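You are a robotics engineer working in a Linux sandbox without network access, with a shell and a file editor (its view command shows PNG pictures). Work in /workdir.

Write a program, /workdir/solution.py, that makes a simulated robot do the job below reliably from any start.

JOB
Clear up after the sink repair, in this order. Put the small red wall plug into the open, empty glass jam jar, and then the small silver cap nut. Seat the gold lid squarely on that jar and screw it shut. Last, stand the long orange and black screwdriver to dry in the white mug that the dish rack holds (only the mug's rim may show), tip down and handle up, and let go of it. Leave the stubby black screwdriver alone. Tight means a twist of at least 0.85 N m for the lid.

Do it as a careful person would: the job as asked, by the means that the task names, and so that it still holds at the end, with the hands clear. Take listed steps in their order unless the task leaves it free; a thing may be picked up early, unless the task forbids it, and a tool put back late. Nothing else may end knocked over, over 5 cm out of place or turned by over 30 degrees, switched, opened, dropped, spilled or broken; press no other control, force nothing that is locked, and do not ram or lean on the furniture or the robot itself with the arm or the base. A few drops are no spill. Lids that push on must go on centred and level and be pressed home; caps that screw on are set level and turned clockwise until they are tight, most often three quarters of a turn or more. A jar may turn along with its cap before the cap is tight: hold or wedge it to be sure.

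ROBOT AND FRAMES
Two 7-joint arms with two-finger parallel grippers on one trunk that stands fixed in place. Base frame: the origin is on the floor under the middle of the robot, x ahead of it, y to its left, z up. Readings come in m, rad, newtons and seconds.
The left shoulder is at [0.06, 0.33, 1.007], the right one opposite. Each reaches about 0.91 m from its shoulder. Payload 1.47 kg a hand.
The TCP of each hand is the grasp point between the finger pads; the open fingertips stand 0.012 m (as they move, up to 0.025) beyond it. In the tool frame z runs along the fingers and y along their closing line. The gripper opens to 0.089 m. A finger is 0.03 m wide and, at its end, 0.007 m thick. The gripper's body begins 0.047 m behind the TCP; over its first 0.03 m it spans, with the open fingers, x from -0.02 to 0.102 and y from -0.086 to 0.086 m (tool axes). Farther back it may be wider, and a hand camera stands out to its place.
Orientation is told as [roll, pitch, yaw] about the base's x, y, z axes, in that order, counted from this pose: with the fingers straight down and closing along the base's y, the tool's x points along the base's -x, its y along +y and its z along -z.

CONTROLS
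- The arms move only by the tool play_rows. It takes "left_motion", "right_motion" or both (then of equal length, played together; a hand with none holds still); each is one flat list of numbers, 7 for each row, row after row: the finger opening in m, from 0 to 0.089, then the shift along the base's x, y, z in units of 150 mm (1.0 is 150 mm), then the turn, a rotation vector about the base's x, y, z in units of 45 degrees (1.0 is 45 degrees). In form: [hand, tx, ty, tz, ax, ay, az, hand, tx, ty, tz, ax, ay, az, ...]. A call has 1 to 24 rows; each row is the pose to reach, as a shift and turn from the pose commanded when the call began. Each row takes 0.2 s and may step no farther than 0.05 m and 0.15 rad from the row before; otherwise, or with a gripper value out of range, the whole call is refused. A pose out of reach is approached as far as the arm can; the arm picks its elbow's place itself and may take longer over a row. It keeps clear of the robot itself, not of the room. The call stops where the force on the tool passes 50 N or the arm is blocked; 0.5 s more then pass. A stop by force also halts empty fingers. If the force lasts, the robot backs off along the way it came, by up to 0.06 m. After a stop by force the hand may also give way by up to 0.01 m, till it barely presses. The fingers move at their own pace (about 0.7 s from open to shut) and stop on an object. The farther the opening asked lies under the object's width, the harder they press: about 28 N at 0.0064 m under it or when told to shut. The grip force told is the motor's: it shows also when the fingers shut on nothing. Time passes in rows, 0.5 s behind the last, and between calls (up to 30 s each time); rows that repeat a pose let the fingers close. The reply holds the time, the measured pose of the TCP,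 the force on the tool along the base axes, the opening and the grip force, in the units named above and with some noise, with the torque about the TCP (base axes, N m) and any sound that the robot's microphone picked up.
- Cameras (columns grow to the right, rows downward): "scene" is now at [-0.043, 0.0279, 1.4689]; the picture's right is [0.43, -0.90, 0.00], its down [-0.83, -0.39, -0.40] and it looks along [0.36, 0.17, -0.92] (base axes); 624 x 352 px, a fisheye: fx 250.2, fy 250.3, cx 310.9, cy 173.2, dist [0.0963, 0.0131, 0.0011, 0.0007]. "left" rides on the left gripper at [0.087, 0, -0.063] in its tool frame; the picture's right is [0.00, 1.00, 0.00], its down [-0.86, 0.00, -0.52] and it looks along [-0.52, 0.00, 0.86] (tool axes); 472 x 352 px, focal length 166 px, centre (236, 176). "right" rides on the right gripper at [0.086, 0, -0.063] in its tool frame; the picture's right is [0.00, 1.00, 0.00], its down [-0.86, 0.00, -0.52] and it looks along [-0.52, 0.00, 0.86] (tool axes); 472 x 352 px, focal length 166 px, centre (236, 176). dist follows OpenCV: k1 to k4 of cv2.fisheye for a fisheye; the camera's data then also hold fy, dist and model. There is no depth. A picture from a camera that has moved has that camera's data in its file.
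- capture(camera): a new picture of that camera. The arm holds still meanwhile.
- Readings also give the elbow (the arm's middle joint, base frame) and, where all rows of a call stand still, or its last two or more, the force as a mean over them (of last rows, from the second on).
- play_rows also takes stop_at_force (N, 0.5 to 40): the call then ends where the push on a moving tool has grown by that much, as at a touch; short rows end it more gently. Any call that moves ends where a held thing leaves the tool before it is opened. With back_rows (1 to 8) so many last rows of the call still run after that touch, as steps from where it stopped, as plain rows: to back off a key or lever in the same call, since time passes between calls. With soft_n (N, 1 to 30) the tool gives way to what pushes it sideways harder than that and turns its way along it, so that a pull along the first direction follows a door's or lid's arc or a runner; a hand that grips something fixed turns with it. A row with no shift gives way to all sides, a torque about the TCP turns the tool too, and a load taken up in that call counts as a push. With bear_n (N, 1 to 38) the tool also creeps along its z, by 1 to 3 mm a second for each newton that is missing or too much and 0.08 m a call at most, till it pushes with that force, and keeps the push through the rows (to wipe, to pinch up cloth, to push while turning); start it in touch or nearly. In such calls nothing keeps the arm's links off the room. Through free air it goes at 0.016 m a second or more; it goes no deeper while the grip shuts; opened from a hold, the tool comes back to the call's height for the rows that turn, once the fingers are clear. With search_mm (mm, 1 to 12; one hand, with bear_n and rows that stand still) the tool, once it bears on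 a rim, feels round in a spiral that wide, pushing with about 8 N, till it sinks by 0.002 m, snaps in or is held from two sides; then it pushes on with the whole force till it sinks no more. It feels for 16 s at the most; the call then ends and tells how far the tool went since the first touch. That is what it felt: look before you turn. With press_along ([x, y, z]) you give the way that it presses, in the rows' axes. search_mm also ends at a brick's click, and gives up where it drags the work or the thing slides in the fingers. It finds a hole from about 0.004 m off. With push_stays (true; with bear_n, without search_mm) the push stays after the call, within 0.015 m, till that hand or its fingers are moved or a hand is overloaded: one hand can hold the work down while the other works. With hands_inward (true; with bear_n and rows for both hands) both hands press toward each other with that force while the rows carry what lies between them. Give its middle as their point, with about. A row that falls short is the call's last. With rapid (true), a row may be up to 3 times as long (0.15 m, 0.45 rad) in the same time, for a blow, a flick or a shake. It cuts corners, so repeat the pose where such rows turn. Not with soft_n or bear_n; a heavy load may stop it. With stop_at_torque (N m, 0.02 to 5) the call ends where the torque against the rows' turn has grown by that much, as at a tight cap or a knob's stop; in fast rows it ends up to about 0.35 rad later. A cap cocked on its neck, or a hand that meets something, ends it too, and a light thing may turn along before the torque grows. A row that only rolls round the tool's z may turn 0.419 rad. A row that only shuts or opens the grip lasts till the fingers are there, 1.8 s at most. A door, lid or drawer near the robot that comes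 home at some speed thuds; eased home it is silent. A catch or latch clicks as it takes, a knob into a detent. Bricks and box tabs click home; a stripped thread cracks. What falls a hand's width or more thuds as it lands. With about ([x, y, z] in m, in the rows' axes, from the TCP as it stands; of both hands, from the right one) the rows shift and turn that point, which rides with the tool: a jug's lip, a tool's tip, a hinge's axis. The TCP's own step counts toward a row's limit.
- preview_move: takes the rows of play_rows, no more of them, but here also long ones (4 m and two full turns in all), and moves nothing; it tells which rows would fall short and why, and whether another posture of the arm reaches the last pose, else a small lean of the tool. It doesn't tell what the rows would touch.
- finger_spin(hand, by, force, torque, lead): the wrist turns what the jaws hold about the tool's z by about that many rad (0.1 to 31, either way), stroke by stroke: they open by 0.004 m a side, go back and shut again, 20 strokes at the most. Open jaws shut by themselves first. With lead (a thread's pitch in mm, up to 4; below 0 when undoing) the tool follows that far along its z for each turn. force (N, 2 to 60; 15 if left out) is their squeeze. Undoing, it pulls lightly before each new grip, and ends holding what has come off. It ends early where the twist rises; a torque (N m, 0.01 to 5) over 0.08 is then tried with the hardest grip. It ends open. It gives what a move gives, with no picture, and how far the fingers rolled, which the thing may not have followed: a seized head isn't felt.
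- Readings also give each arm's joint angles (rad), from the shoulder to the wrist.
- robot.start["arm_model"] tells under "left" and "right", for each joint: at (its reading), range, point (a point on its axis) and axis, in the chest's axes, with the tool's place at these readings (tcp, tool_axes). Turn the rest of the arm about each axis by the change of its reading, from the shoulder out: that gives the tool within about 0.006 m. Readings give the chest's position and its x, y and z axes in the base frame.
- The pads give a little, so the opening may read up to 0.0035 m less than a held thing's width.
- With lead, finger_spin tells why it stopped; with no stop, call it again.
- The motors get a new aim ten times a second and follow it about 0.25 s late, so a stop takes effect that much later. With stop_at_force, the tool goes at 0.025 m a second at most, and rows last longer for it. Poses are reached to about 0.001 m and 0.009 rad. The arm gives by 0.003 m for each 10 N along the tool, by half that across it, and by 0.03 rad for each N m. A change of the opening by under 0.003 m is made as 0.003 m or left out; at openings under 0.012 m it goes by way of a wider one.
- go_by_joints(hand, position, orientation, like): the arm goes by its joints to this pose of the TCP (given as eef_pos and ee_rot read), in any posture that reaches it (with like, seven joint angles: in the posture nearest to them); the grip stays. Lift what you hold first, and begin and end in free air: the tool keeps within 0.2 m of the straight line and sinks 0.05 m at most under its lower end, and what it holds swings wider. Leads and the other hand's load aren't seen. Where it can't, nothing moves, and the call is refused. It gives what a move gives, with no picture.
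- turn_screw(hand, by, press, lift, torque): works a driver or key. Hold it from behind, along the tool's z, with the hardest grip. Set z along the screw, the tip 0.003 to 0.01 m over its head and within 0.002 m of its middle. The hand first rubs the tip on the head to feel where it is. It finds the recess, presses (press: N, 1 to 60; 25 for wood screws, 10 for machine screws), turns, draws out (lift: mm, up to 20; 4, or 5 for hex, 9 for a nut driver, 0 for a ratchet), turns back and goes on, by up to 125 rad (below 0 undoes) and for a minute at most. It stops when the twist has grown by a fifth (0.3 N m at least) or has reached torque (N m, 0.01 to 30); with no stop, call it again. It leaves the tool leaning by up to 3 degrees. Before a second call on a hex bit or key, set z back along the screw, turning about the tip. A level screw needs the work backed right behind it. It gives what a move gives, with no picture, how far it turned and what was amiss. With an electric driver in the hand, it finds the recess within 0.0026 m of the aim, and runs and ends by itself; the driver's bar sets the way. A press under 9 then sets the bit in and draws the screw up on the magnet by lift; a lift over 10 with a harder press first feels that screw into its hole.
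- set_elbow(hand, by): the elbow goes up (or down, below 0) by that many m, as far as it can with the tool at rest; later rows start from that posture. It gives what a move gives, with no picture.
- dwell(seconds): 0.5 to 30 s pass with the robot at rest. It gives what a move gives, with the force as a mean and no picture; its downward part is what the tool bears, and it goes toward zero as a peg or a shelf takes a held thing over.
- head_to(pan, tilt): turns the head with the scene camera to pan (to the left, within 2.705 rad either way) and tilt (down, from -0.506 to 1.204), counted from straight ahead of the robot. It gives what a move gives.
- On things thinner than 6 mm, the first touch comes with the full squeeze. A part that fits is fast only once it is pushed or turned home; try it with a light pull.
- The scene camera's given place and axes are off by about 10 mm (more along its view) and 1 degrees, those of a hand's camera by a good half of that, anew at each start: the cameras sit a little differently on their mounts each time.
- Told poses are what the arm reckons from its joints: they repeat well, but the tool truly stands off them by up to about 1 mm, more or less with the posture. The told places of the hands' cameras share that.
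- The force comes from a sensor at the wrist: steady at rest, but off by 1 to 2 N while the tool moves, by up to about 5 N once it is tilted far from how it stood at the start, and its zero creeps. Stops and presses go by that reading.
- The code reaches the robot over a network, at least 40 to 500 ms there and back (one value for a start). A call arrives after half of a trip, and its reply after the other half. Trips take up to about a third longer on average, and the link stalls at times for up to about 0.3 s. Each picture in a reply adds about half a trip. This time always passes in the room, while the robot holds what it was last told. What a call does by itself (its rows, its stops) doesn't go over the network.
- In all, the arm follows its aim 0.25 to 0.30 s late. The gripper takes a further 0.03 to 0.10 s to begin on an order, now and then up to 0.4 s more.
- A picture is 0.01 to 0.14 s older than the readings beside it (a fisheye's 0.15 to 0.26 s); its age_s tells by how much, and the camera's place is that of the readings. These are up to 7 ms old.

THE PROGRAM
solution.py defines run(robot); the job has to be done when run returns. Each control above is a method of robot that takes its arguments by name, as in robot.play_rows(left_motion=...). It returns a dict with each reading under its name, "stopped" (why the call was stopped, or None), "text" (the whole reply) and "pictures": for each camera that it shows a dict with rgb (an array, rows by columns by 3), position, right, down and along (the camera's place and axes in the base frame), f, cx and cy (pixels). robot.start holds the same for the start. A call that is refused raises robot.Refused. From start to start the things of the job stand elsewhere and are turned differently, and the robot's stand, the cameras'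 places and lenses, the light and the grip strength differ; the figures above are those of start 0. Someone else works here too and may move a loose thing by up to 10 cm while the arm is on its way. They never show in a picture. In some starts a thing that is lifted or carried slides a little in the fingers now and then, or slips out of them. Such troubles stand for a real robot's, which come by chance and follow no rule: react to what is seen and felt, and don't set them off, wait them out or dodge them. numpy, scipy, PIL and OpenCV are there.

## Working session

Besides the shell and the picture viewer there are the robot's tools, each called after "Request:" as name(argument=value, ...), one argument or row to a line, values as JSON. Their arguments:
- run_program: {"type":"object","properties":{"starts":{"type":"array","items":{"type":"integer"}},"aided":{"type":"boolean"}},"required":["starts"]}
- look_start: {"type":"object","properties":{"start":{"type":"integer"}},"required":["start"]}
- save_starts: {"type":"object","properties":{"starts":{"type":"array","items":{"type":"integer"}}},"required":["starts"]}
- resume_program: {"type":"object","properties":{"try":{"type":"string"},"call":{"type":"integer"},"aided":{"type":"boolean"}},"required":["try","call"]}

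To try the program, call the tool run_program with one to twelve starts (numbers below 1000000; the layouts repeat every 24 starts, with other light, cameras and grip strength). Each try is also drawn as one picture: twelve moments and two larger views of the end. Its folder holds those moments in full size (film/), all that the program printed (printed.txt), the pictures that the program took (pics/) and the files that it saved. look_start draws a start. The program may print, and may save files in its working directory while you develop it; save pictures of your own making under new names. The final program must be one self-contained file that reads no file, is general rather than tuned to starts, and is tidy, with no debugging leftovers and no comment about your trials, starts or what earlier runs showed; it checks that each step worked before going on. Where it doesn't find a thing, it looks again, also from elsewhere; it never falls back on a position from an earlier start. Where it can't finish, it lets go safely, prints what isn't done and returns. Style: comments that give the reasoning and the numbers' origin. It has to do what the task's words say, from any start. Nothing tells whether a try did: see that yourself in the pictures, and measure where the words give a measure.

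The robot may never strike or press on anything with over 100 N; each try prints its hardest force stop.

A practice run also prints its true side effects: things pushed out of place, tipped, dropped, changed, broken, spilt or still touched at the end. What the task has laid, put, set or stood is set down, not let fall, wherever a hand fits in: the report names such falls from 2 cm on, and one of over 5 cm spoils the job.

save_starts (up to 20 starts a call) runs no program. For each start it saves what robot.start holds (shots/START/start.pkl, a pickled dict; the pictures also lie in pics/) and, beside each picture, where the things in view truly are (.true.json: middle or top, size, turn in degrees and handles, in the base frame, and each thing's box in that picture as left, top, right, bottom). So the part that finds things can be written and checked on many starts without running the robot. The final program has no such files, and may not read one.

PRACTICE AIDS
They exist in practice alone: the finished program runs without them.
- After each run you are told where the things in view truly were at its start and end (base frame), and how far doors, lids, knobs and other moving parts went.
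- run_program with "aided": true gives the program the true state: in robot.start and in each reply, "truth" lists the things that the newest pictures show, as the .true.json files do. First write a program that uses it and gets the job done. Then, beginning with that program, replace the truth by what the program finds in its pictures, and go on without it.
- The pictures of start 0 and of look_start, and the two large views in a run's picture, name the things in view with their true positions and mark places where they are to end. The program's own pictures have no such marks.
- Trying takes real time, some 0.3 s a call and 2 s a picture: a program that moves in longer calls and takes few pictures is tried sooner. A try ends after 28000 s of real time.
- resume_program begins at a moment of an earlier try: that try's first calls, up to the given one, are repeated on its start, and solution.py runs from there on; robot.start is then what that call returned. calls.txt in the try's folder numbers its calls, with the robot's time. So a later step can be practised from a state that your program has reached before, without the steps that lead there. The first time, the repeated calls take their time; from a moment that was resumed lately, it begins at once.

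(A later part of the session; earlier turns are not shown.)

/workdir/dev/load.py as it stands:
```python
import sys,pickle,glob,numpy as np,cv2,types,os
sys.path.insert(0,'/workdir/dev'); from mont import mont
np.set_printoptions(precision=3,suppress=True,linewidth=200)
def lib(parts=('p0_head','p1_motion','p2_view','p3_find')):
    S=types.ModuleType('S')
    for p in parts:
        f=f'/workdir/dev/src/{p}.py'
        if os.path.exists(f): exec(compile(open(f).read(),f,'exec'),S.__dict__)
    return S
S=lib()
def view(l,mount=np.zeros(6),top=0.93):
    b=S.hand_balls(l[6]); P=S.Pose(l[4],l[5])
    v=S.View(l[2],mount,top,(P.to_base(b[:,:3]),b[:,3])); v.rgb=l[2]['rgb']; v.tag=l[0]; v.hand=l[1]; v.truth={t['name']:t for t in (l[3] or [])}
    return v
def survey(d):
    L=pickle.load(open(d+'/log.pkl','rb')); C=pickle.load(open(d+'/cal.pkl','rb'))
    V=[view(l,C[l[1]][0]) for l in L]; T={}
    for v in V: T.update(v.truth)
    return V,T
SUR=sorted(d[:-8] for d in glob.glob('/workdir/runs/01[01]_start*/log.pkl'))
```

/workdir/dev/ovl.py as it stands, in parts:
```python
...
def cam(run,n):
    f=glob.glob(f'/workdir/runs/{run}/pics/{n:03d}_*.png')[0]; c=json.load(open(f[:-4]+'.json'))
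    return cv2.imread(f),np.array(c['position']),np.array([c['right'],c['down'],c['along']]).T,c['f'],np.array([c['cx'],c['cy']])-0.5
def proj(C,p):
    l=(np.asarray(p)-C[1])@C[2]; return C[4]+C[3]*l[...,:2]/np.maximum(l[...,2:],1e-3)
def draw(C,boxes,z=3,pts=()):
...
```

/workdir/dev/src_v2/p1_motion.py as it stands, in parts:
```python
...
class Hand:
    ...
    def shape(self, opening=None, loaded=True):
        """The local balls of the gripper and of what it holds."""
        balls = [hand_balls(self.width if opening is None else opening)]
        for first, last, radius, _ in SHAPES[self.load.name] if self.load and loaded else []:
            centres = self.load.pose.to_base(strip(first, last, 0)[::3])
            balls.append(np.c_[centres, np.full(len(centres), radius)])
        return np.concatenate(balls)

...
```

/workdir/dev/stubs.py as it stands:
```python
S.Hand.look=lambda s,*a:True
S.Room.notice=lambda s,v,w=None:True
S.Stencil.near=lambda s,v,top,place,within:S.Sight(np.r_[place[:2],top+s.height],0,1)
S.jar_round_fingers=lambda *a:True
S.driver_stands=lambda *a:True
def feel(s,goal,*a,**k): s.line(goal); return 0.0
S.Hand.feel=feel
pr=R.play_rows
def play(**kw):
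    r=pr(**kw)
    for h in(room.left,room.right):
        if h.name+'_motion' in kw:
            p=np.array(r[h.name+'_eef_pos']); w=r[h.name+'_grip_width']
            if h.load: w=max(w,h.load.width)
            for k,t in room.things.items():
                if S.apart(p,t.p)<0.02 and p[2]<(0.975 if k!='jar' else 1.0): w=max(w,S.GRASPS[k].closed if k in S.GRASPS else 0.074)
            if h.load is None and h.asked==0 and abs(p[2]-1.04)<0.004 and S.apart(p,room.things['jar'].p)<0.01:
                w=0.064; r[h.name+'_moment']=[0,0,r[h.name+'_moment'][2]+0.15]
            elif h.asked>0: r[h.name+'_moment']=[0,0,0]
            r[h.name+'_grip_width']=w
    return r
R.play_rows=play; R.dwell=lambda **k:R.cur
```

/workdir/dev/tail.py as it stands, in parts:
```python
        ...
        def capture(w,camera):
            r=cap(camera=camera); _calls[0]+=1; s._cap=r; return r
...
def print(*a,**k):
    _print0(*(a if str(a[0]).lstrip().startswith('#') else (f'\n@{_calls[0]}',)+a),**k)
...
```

View /tmp/o.png

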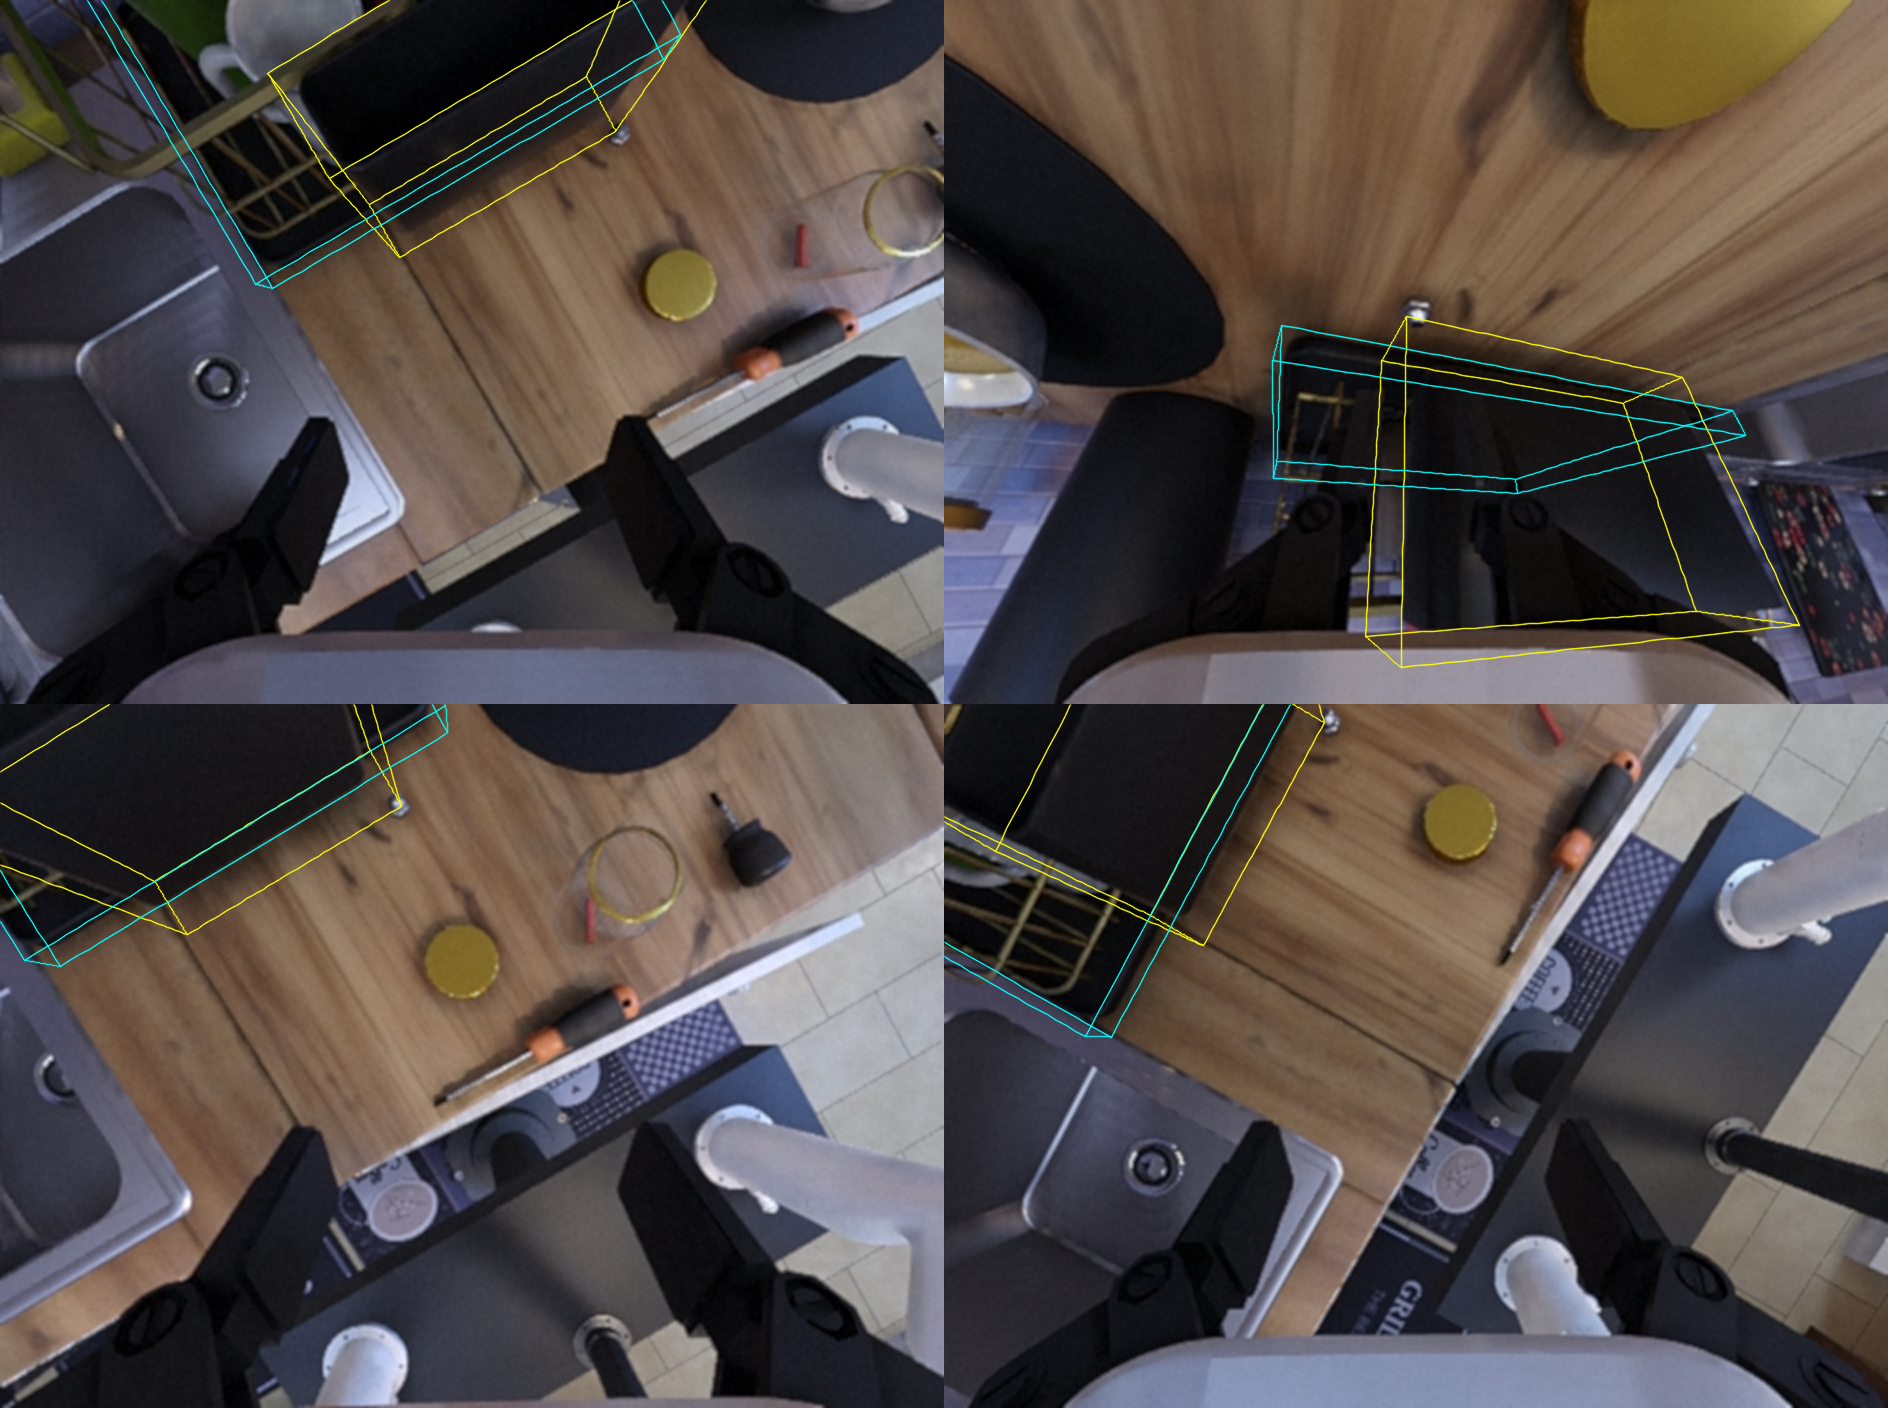

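```bash
cd /workdir; cat > /tmp/a.py <<'EOF'
import sys; sys.path.insert(0,'/workdir/dev')
from ovl import *
import re
# choose pictures whose camera is low and which have the caddy's bottom right corner near the middle
best=[]
for run,mug in (('035_start114',(0.735,0.10)),('034_start114',(0.735,0.10))):
  for f in sorted(glob.glob(f'/workdir/runs/{run}/pics/*_*t.png')):
    n=int(f.split('/')[-1][:3]); C=cam(run,n)
    p=np.array([mug[0]-0.1,mug[1]-0.2,0.97]); u=proj(C,p); d=C[1]-p
    if 60<u[0]<410 and 20<u[1]<230 and ((p-C[1])@C[2])[2]>0: best.append((d[2]/np.linalg.norm(d),run,n,np.round(d,2),np.round(u)))
for b in sorted(best,key=lambda b:b[0])[:40]: print(b)
EOF
python3 /tmp/a.py
```

```text
(np.float64(0.2975904652138507), '034_start114', 295, array([-0.33, -0.17,  0.12]), array([ 94., 168.]))
(np.float64(0.32534025689606577), '034_start114', 329, array([-0.33, -0.15,  0.13]), array([ 91., 174.]))
(np.float64(0.3265673970708255), '034_start114', 257, array([-0.33, -0.15,  0.13]), array([ 92., 175.]))
(np.float64(0.32663176503098756), '034_start114', 217, array([-0.33, -0.15,  0.13]), array([ 92., 175.]))
(np.float64(0.32679795930727673), '034_start114', 268, array([-0.33, -0.15,  0.13]), array([ 90., 172.]))
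(np.float64(0.32684278701677344), '034_start114', 318, array([-0.33, -0.15,  0.13]), array([ 91., 172.]))
(np.float64(0.3270024153886675), '034_start114', 308, array([-0.33, -0.15,  0.13]), array([ 91., 172.]))
(np.float64(0.43006295306705944), '035_start114', 104, array([-0.16, -0.06,  0.08]), array([241., 192.]))
(np.float64(0.4301633381727713), '035_start114', 348, array([-0.16, -0.06,  0.08]), array([241., 192.]))
(np.float64(0.43021038976518433), '035_start114', 274, array([-0.16, -0.06,  0.08]), array([241., 193.]))
(np.float64(0.432281169730159), '035_start114', 91, array([-0.16, -0.06,  0.08]), array([241., 192.]))
(np.float64(0.4325722378922526), '035_start114', 157, array([-0.16, -0.06,  0.08]), array([241., 192.]))
(np.float64(0.43259124647812847), '035_start114', 197, array([-0.16, -0.06,  0.08]), array([241., 192.]))
(np.float64(0.43264910720131466), '035_start114', 385, array([-0.16, -0.06,  0.08]), array([241., 192.]))
(np.float64(0.4346356979002692), '035_start114', 146, array([-0.16, -0.06,  0.08]), array([241., 192.]))
(np.float64(0.435165924821618), '035_start114', 396, array([-0.16, -0.06,  0.08]), array([242., 192.]))
(np.float64(0.4361526002362082), '035_start114', 284, array([-0.17, -0.05,  0.08]), array([238., 191.]))
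(np.float64(0.43623429646778056), '035_start114', 209, array([-0.16, -0.05,  0.08]), array([239., 191.]))
(np.float64(0.5466431562489658), '035_start114', 6, array([-0.25,  0.22,  0.22]), array([148., 183.]))
(np.float64(0.5467957498257233), '034_start114', 6, array([-0.25,  0.22,  0.22]), array([149., 181.]))
(np.float64(0.602300370824224), '034_start114', 56, array([-0.19, -0.2 ,  0.21]), array([123., 212.]))
(np.float64(0.6047836386229566), '035_start114', 55, array([-0.19, -0.2 ,  0.21]), array([122., 213.]))
(np.float64(0.6102021376956323), '035_start114', 301, array([-0.23, -0.28,  0.28]), array([61., 27.]))
(np.float64(0.6107881082554886), '035_start114', 235, array([-0.23, -0.28,  0.28]), array([61., 27.]))
(np.float64(0.6263795793759301), '034_start114', 4, array([-0.22,  0.24,  0.26]), array([103., 192.]))
(np.float64(0.6264682960524137), '034_start114', 140, array([-0.17, -0.2 ,  0.21]), array([109., 196.]))
(np.float64(0.6268075225281096), '035_start114', 4, array([-0.22,  0.24,  0.26]), array([103., 192.]))
(np.float64(0.6274344683955286), '035_start114', 31, array([-0.25, -0.1 ,  0.22]), array([277., 211.]))
(np.float64(0.6278216184155351), '034_start114', 31, array([-0.25, -0.1 ,  0.22]), array([276., 211.]))
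(np.float64(0.6278461935607376), '035_start114', 0, array([-0.65,  0.1 ,  0.53]), array([343., 144.]))
(np.float64(0.6278461935607376), '035_start114', 0, array([-0.65,  0.1 ,  0.53]), array([343., 144.]))
(np.float64(0.6278461935607376), '034_start114', 0, array([-0.65,  0.1 ,  0.53]), array([343., 144.]))
(np.float64(0.6278461935607376), '034_start114', 0, array([-0.65,  0.1 ,  0.53]), array([343., 144.]))
(np.float64(0.6326166036289346), '034_start114', 106, array([-0.19, -0.14,  0.19]), array([104., 189.]))
(np.float64(0.6506161297333194), '035_start114', 17, array([-0.12,  0.25,  0.24]), array([340., 221.]))
(np.float64(0.650658798146797), '034_start114', 17, array([-0.12,  0.25,  0.24]), array([340., 221.]))
(np.float64(0.6779181965393227), '035_start114', 227, array([-0.11, -0.28,  0.28]), array([118.,  23.]))
(np.float64(0.678427862161004), '035_start114', 247, array([-0.11, -0.28,  0.28]), array([118.,  23.]))
(np.float64(0.6789933268311373), '035_start114', 294, array([-0.11, -0.28,  0.28]), array([ 64., 102.]))
(np.float64(0.6794263101634341), '035_start114', 123, array([-0.11, -0.28,  0.28]), array([ 65., 102.]))
```

```bash
cd /workdir; cat > /tmp/b.py <<'EOF'
import sys; sys.path.insert(0,'/workdir/dev')
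from ovl import *
x,y=0.735,0.10
boxes=eval(sys.argv[1])
def tile(run,n,c,half=(110,80),z=4):
    C=list(cam(run,n)); C[0]=np.uint8(255*(C[0]/255.)**0.45)
    im=draw(C,[(np.add(b,(x,x,y,y,.93,.93)),col) for b,col in zip(boxes,[(0,255,255),(255,255,0),(0,255,0)])],z)
    u=proj(C,np.array([x+c[0],y+c[1],.93+c[2]])); u=np.int32(np.clip(u,half,np.array([472,352])-half))
    t=im[(u[1]-half[1])*z:(u[1]+half[1])*z,(u[0]-half[0])*z:(u[0]+half[0])*z].copy()
    cv2.putText(t,f'{run[:3]} {n} x0={u[0]-half[0]} y0={u[1]-half[1]}',(4,16),0,0.6,(0,0,255),2); return t
c=(-0.09,-0.12,0.06)
ims=[tile('034_start114',295,c),tile('035_start114',6,c),tile('035_start114',55,c),tile('035_start114',17,c)]
cv2.imwrite('/tmp/o.png',np.vstack([np.hstack(ims[i:i+2]) for i in range(0,len(ims),2)]))
EOF
python3 /tmp/b.py "[(-0.107,-0.05,-0.215,0.02,0.04,0.156)]"
```

```text
(no output)
```

View /tmp/o.png

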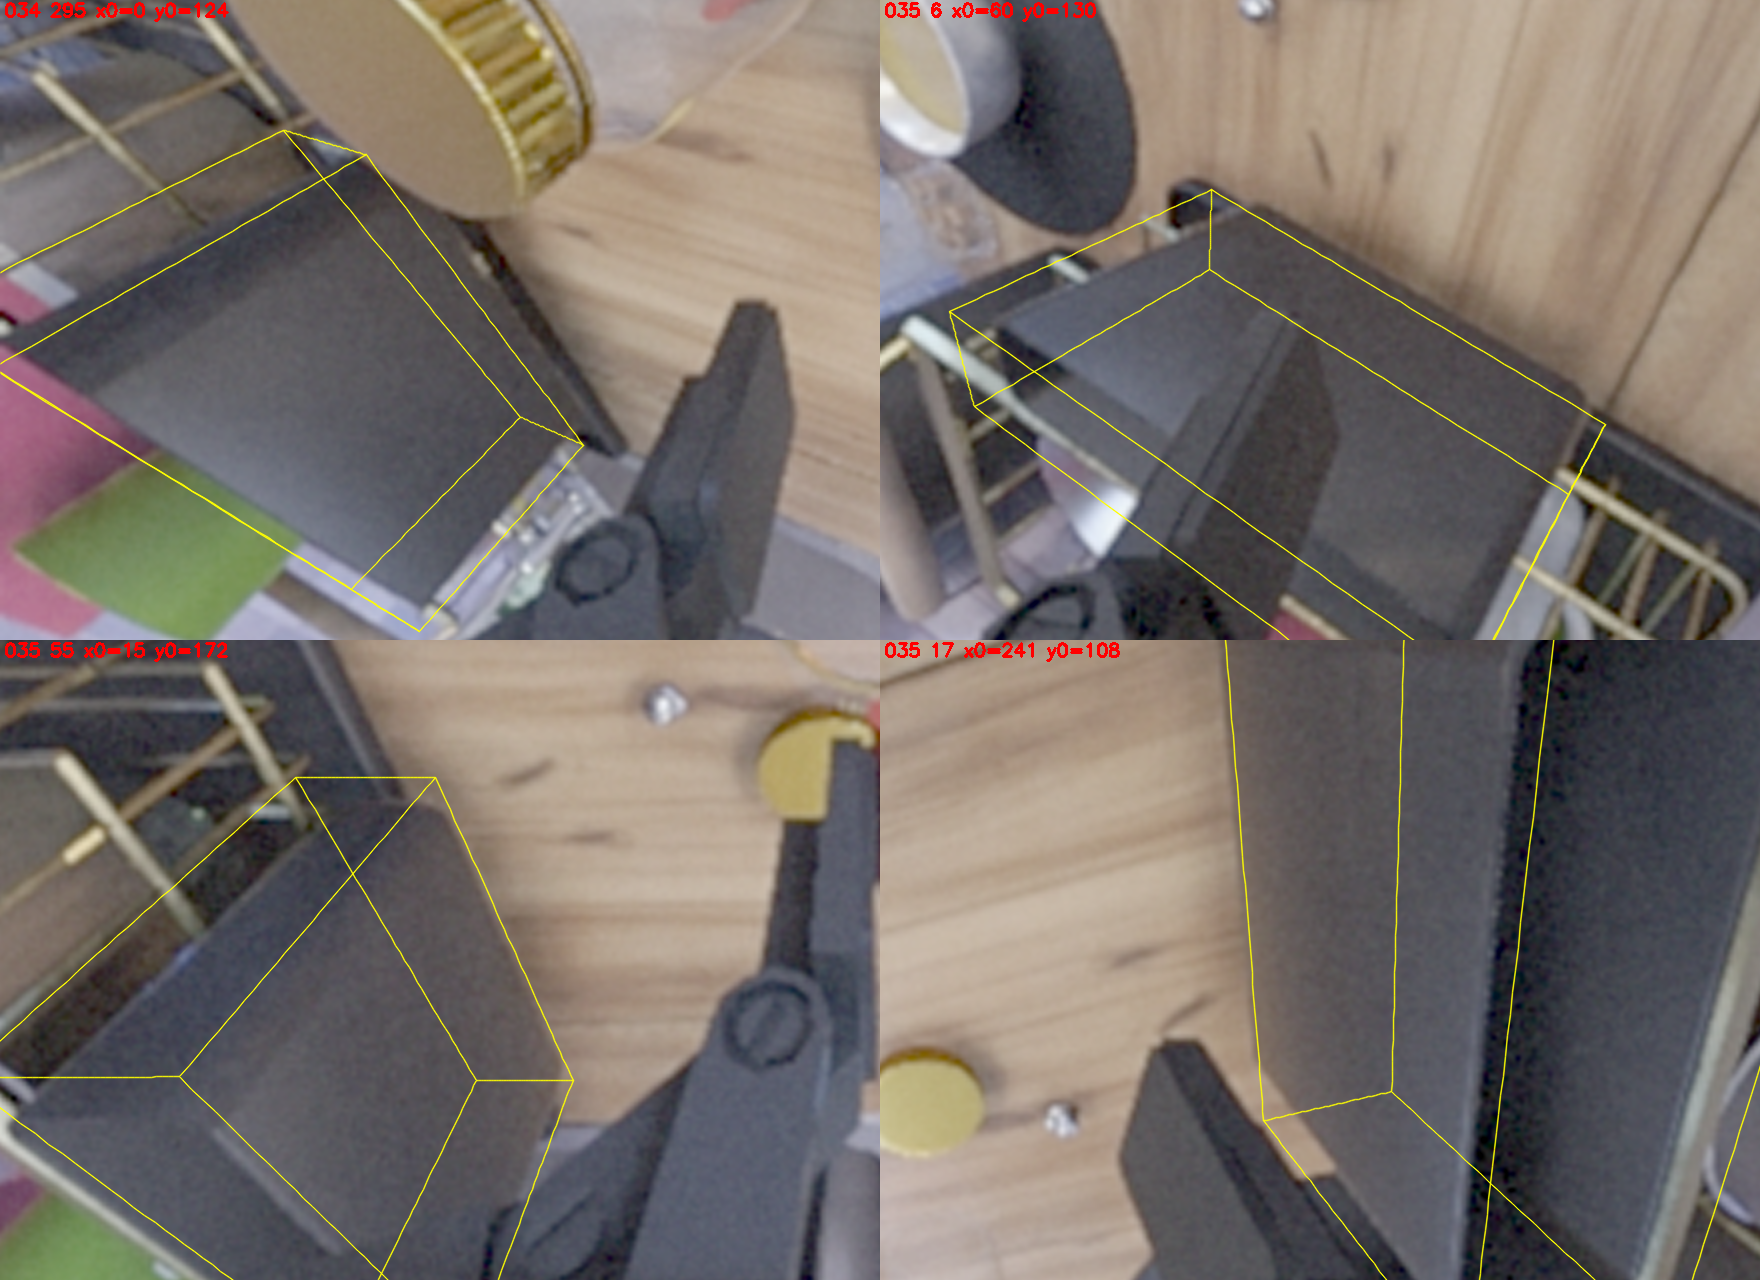

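```bash
cd /workdir; python3 /tmp/b.py "[(-0.105,-0.05,-0.197,0.006,0.038,0.150)]"; cp /tmp/o.png /tmp/o1.png; sed -e 's/^ims=.*/ims=[tile("035_start114",332,(-0.09,-0.1,0.08)),tile("035_start114",91,(-0.09,-0.2,0.04)),tile("035_start114",227,(-0.09,-0.15,0.1)),tile("035_start114",31,(-0.09,-0.15,0.1))]/' /tmp/b.py > /tmp/c.py; python3 /tmp/c.py "[(-0.105,-0.05,-0.197,0.006,0.038,0.150),(-0.072,0.3,-0.285,0.14,0,0.025)]"
```

```text
(no output)
```

View /tmp/o1.png

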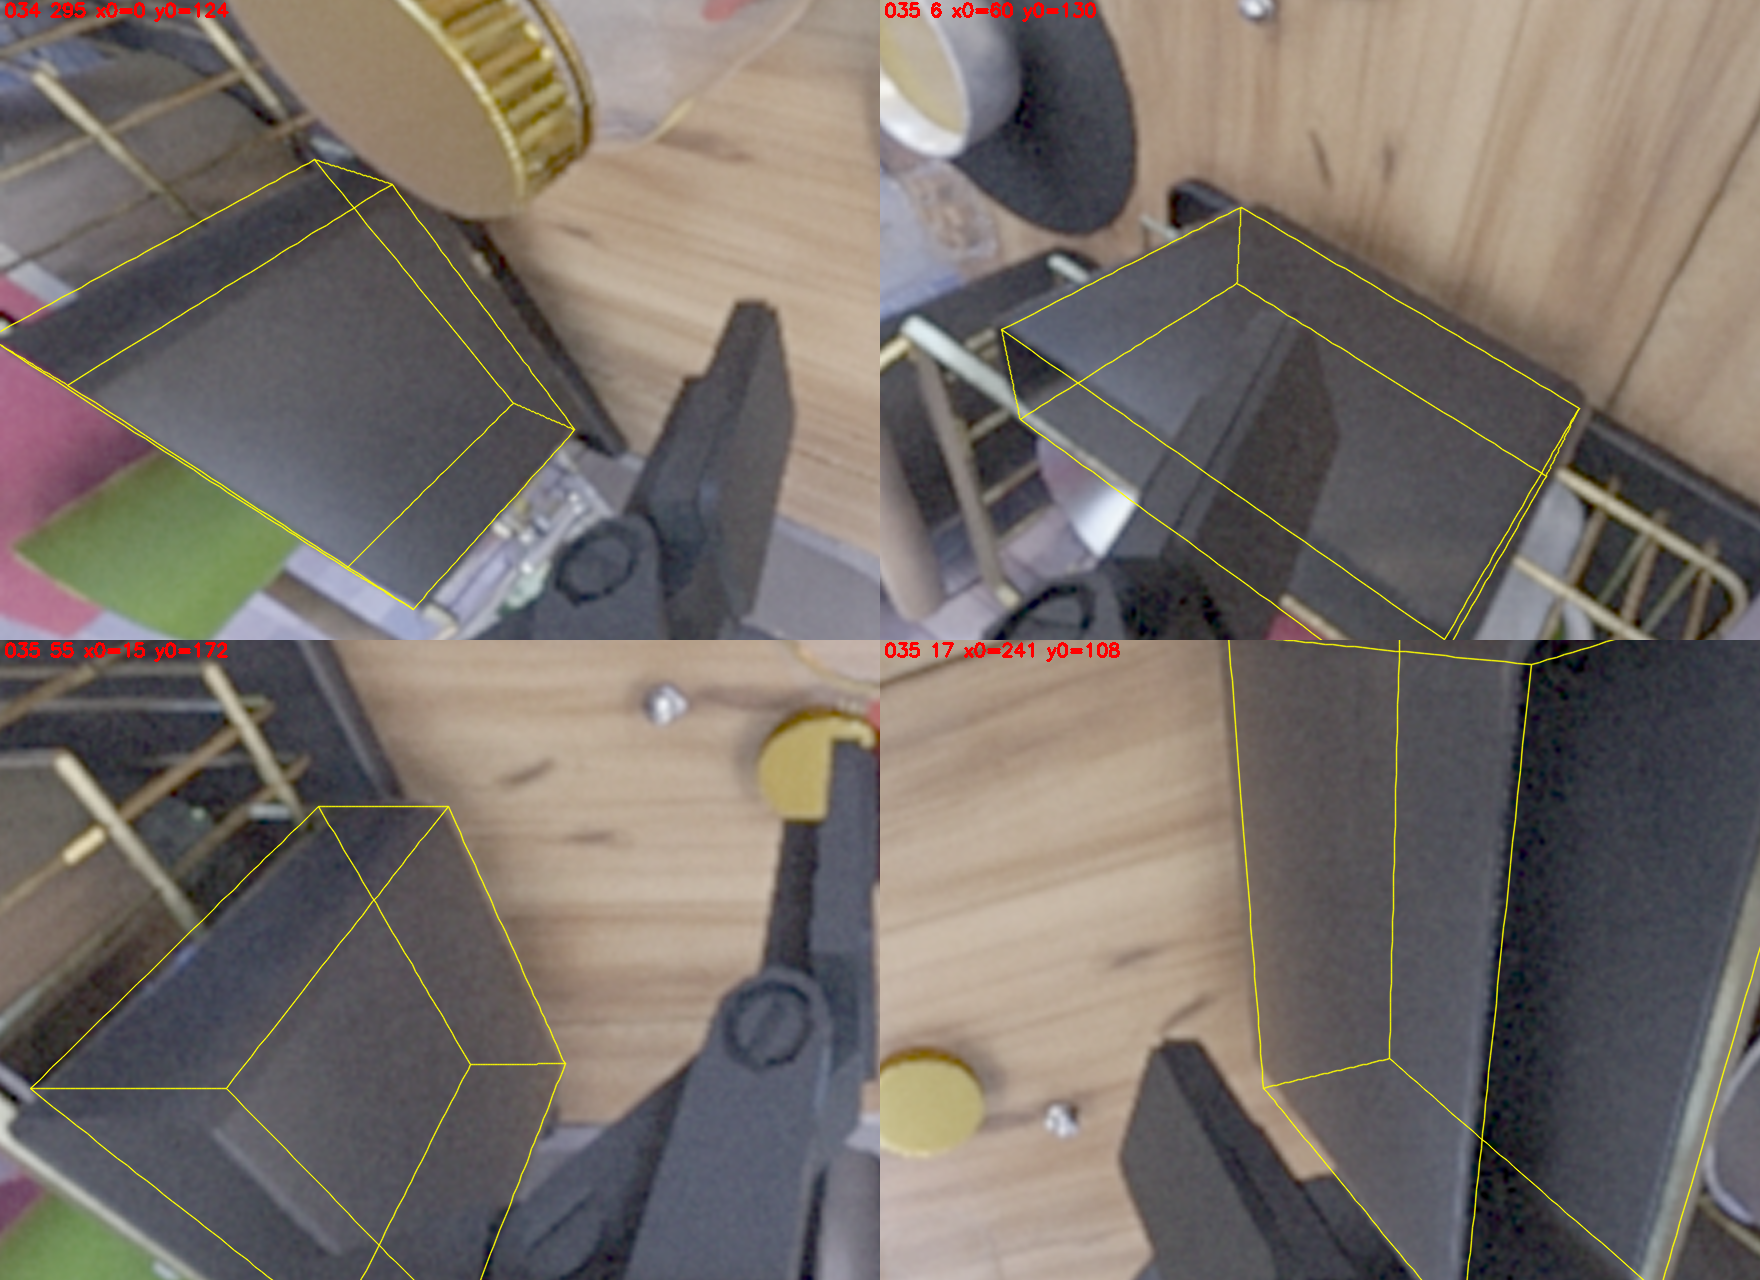

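View /tmp/o.png

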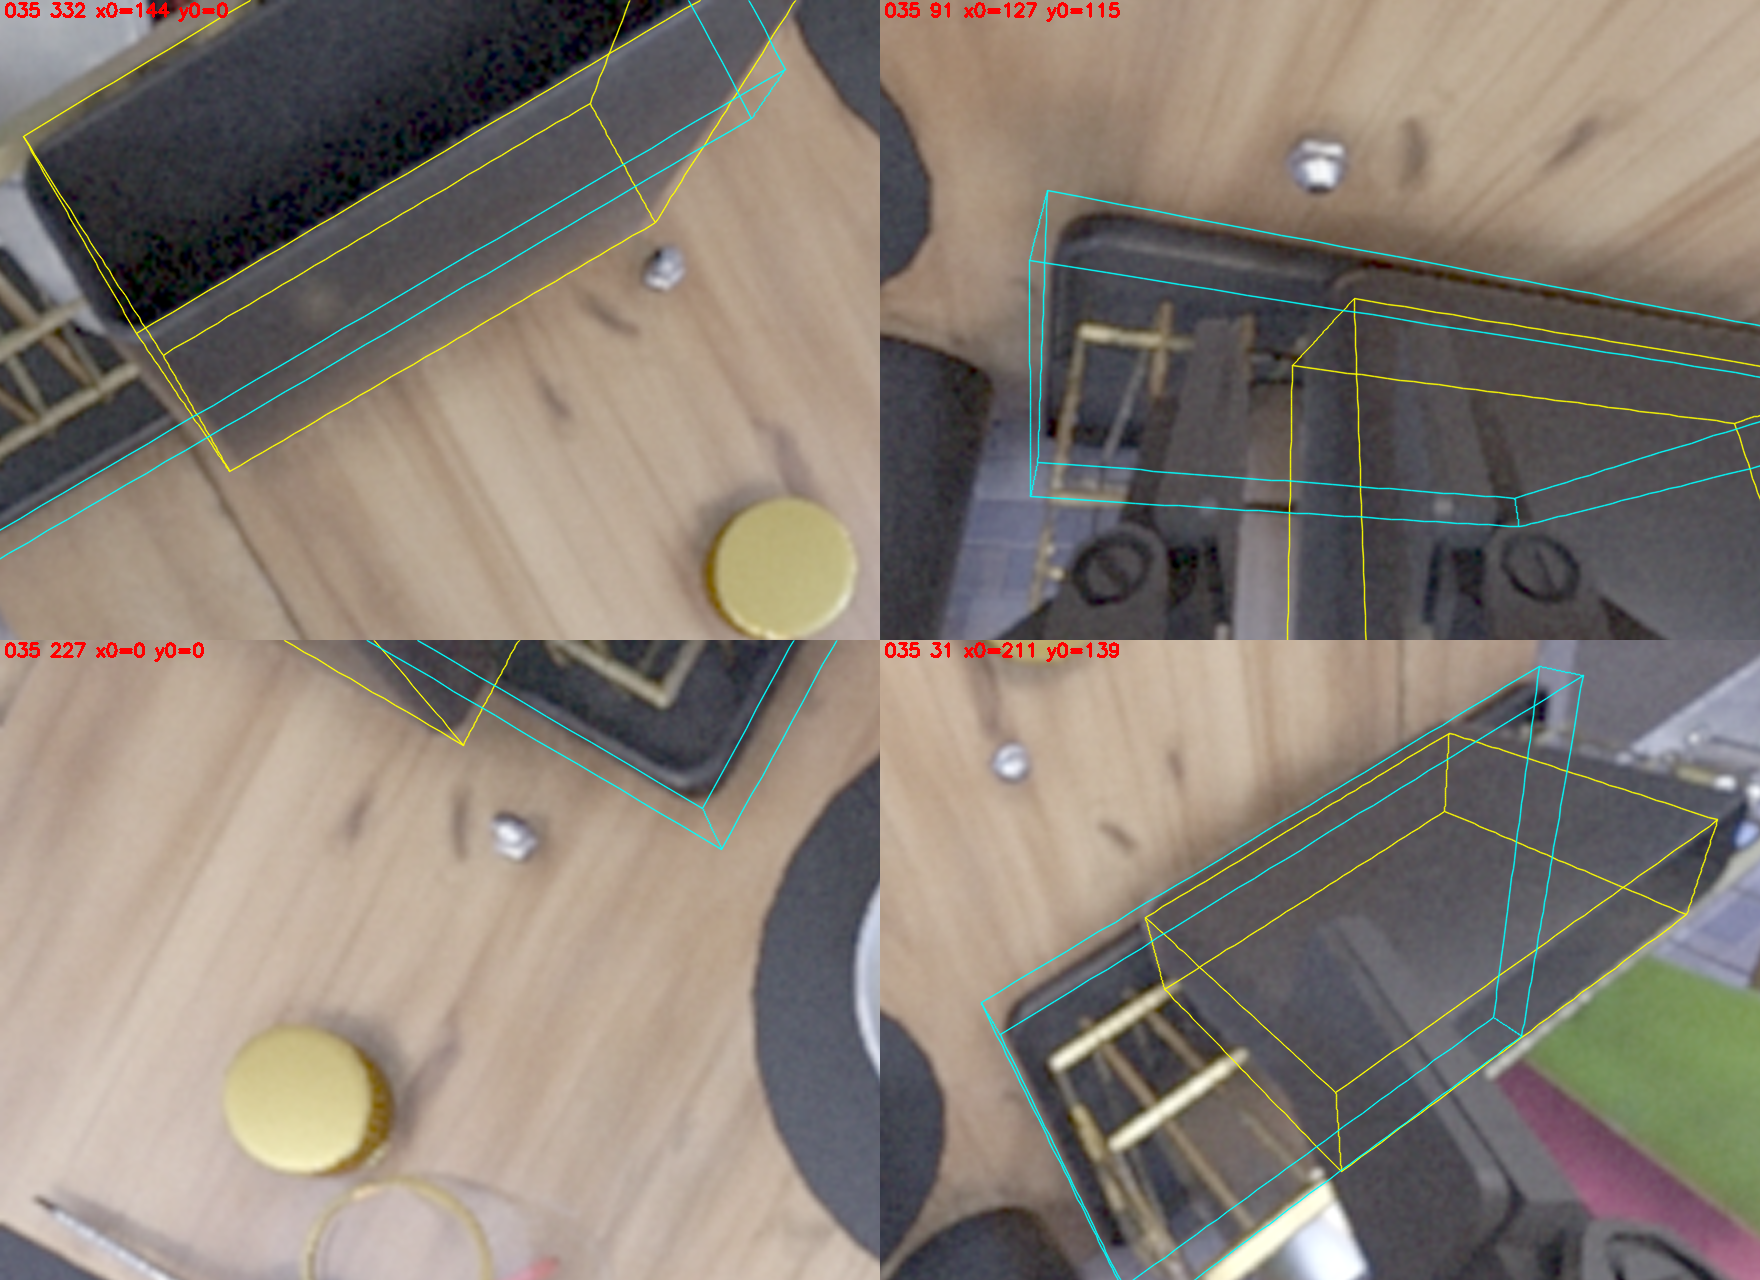

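```bash
cd /workdir; cp solution.py dev/final_v3.py; cp -r dev/src dev/src_v3; cat > solution.py <<'EOF'
import pickle
import numpy as np
def run(robot):
    s = {k: v for k, v in robot.start.items() if k != "pictures"}
    print(s["text"] if "text" in s else s)
    pickle.dump(s, open("at.pkl", "wb"))
    robot.capture(camera="left")
    robot.capture(camera="right")
    robot.head_to(pan=-0.2, tilt=0.7)
    robot.capture(camera="scene")
EOF
```

```text
(no output)
```

Request:
resume_program(
  try="035_start114",
  call=297,
)

```text
start 114: the program ran to its end; ended at 795 s after 4 calls; force stops 1, the hardest at 50 N; side effects: dish rack is still touched; picture: runs/036_start114/film.png
truly, at the start (base frame, m): wall plug middle [0.382, 0.096, 0.935], turned -147.0 degrees; empty jam jar middle [0.446, -0.214, 0.979], turned -174.0 degrees; cap nut middle [0.541, -0.126, 0.938], turned -145.0 degrees; cross screwdriver middle [0.369, -0.102, 0.945], turned 89.0 degrees; lid middle [0.47, -0.09, 0.937], turned 0.0 degrees
truly, at the end (base frame, m): empty jam jar middle [0.446, -0.214, 0.979], turned -174.0 degrees; cap nut middle [0.619, -0.112, 0.938], turned -167.0 degrees; cross screwdriver middle [0.369, -0.102, 0.945], turned 89.0 degrees; lid middle [0.47, -0.09, 0.937], turned 0.0 degrees; steel bowl middle [0.79, -0.071, 1.008], turned 0.0 degrees; dish rack middle [0.782, 0.026, 1.025], turned 0.0 degrees; nylon skimmer middle [0.835, -0.266, 1.091], turned -74.0 degrees; stubby screwdriver middle [0.44, -0.36, 0.946], turned 0.0 degrees; dip bowl middle [0.655, -0.355, 0.96], turned 0.0 degrees; nylon spatula middle [0.878, -0.219, 1.124], turned 7.0 degrees; green beaker middle [0.834, 0.139, 1.053], turned 0.0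 degrees; round table mat middle [0.675, -0.365, 0.931], turned 0.0 degrees; black utensil crock middle [0.872, -0.275, 1.03], turned 0.0 degrees; pink chopping board middle [0.908, 0.09, 1.071], turned 0.0 degrees; nylon spoon middle [0.849, -0.321, 1.072], turned -54.0 degrees; nylon ladle middle [0.837, -0.315, 1.114], turned -55.0 degrees
truly, parts that move: sink tap spout turns from 0 (shut) to 60 (open) degrees: 0 at the start, 0 to 0 on the way, 0 at the end; glass wall cupboard flap turns from 0 (shut) to 85 (open) degrees: 0 at the start, 0 to 0 on the way, 0 at the end; sink tap lever turns from 0 (shut) to 40 (open) degrees: 0 at the start, 0 to 0 on the way, 0 at the end
time: 791.1
left_eef_pos: [0.5872, -0.0705, 1.0871]
left_ee_rot: [-0.068, -0.452, 0.525]
left_force: [-1.9, -0.7, 1.7]
left_moment: [0.01, 0.01, -0.04]
left_grip_width: 0.0892
left_finger_force: 0.5
left_joint angles: [0.789, 0.524, 0.002, 1.091, -0.428, 1.356, -1.785]
left_elbow: [0.1952, 0.194, 1.2351]
right_eef_pos: [0.3309, -0.5194, 1.2003]
right_ee_rot: [-0.002, 0.0, -2.094]
right_force: [-0.1, 0.6, 0.4]
right_moment: [-0.06, -0.04, -0.03]
right_grip_width: 0.0888
right_finger_force: 0.0
right_joint angles: [-0.611, -0.389, 0.0, 1.744, 0.0, 1.789, -1.656]
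right_elbow: [0.0089, -0.2939, 1.298]
chest position: [-0.0001, 0.0002, 1.0071]
chest axes: [[1.0, -0.0001, 0.0001], [0.0001, 1.0, -0.0001], [-0.0001, 0.0001, 1.0]]
head pan, tilt: [0.012, 0.798]
stops so far: 1, the hardest at 50 N
stopped (left hand): the force on the tool passed its limit at 50 N (the readings are from after the stop); the commanded pose is now the measured one
```

```bash
cd /workdir; cp dev/final_v3.py solution.py; ls runs/036_start114 runs/036_start114/pics runs/036_start114/film; cat dev/t_plan.py | head -60; python3 - <<'EOF'
import cv2,glob,numpy as np
fs=sorted(glob.glob('/workdir/runs/036_start114/pics/*.png'))[-3:]; print(fs)
ims=[cv2.imread(f) for f in fs]; ims=[cv2.resize(np.uint8(255*(i/255.)**0.6),None,fx=2,fy=2,interpolation=cv2.INTER_CUBIC) for i in ims]
W=max(ims[0].shape[1]+ims[1].shape[1],ims[2].shape[1])
pad=lambda i:np.pad(i,((0,0),(0,W-i.shape[1]),(0,0)))
cv2.imwrite('/tmp/o.png',np.vstack([pad(np.hstack(ims[:2])),pad(ims[2])]))
EOF
```

```text
runs/036_start114:
at.pkl
calls.txt
film
film.png
pics
printed.txt
solution.py

runs/036_start114/film:
00_0s.png
01_23s.png
02_86s.png
03_115s.png
04_147s.png
05_189s.png
06_270s.png
07_336s.png
08_435s.png
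09_539s.png
10_753s.png
11_795s.png

runs/036_start114/pics:
345_left.json
345_left.png
346_right.json
346_right.png
349_scene.json
349_scene.png
"""offline: whole job with a kinematic robot and perfect sight.  t_plan.py layouts [-v]"""
import sys,os,json,time,io,contextlib; sys.path.insert(0,'/workdir/dev')
from load import *
from fake import Fake
NAMES={'plug':'wall plug','nut':'cap nut','lid':'lid','jar':'empty jam jar','driver':'cross screwdriver','stubby':'stubby screwdriver'}
def layouts():
    out={}
    for n in range(24):
        T={}
        for m in (n,n+24,n+48):
            for f in glob.glob(f'/workdir/shots/{m}/pics/*.true.json'):
                for t in json.load(open(f))['things']: T[t['name']]=t
        for k,ref in (('lid',(0.47,0.01)),('stubby screwdriver',(0.44,-0.26)),('dip bowl',(0.655,-0.255)),('dish rack',(0.782,0.127)),(None,None)):
            if k in T: off=np.array(T[k]['centre'][:2])-ref; break
        else: off=np.array([0.1,-0.1])
        d={k:(T[v]['centre'][:2],T[v]['yaw']) for k,v in NAMES.items() if v in T}
        d.setdefault('lid',(list(off+[0.47,0.01]),0)); d.setdefault('stubby',(list(off+[0.44,-0.26]),0)); d.setdefault('nut',(list(off+[0.55,-0.06]),0))
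        d['mug']=list(off+[0.735,0.2]); out[n]=d
    return out
if not os.path.exists('/workdir/dev/layouts2.pkl'): pickle.dump(layouts(),open('/workdir/dev/layouts2.pkl','wb'))
LAY=pickle.load(open('/workdir/dev/layouts2.pkl','rb'))
def setup(n,verbose=False,jitter=None):
    S=lib(sorted(f[:-3] for f in os.listdir('/workdir/dev/src') if f.endswith('.py')))
    R=Fake(S,n,verbose); room=S.Room(R); d=LAY[n]; room.mug=np.r_[d['mug'],1.051]; room.surveyed=True
    for k in NAMES:
        yaw=np.radians(d[k][1]+(90 if k=='plug' else 0)); p=np.r_[d[k][0],0.93+S.STENCILS[k].height]-S.heading(yaw)*{'driver':0.058,'stubby':0.0185}.get(k,0)
        room.things[k]=S.Sight(p,yaw,0.9)
    exec(open('/workdir/dev/stubs.py').read(),dict(S=S,R=R,room=room,np=np))
    return S,R,room
def job(n,verbose=False,prep=None):
    S,R,room=setup(n,verbose); out=[]; t=time.process_time()
    if prep: prep(S,room)
    room.park(room.left)
    f0=S.Hand.follow; worst=[0,0]
    def follow(h,plan):
        if plan: worst[0]=max(worst[0],plan.cost); worst[1]=max(worst[1],len(plan.way)*bool(h.load))
        f0(h,plan)
    S.Hand.follow=follow; ld=S.lay_down
    def lay(*a,**k): out.append('LAY'); return ld(*a,**k)
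    S.lay_down=lay
    for what,step in (('plug',lambda:S.put_in_jar(room,'plug')),('nut',lambda:S.put_in_jar(room,'nut')),('seat',lambda:S.seat_lid(room)),('screw',lambda:S.screw_lid(room)),('driver',lambda:S.stand_driver(room))):
        worst[:]=0,0
        try:
            with contextlib.redirect_stdout(sys.stdout if verbose else io.StringIO()): step()
            out.append(f'{what} {worst[0]:.1f}'+'+'*(worst[1]-1))
        except S.Trouble as e:
            import traceback; fr=[f for f in traceback.extract_tb(e.__traceback__) if 'p5' in f.filename or 'p6' in f.filename][-1]
            out.append(f'{what} FAIL({fr.name}:{fr.lineno} {str(e)[:32]})')
            for h in(room.left,room.right): h.load=None; h.way_out=[]; R.set(h.name,R.start[h.name+'_joint angles'])
            room.reply=R.cur; room.things.pop(what,None)
    print(n,np.round(LAY[n]['mug'],2),' | '.join(out),f'calls {R.n} cpu {time.process_time()-t:.0f}',flush=True)
if __name__=='__main__':
    for n in (range(24) if sys.argv[1]=='all' else range(int(sys.argv[1][1]),24,2) if sys.argv[1][0]=='h' else map(int,sys.argv[1].split(','))): job(n,'-v' in sys.argv)
['/workdir/runs/036_start114/pics/345_left.png', '/workdir/runs/036_start114/pics/346_right.png', '/workdir/runs/036_start114/pics/349_scene.png']
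```

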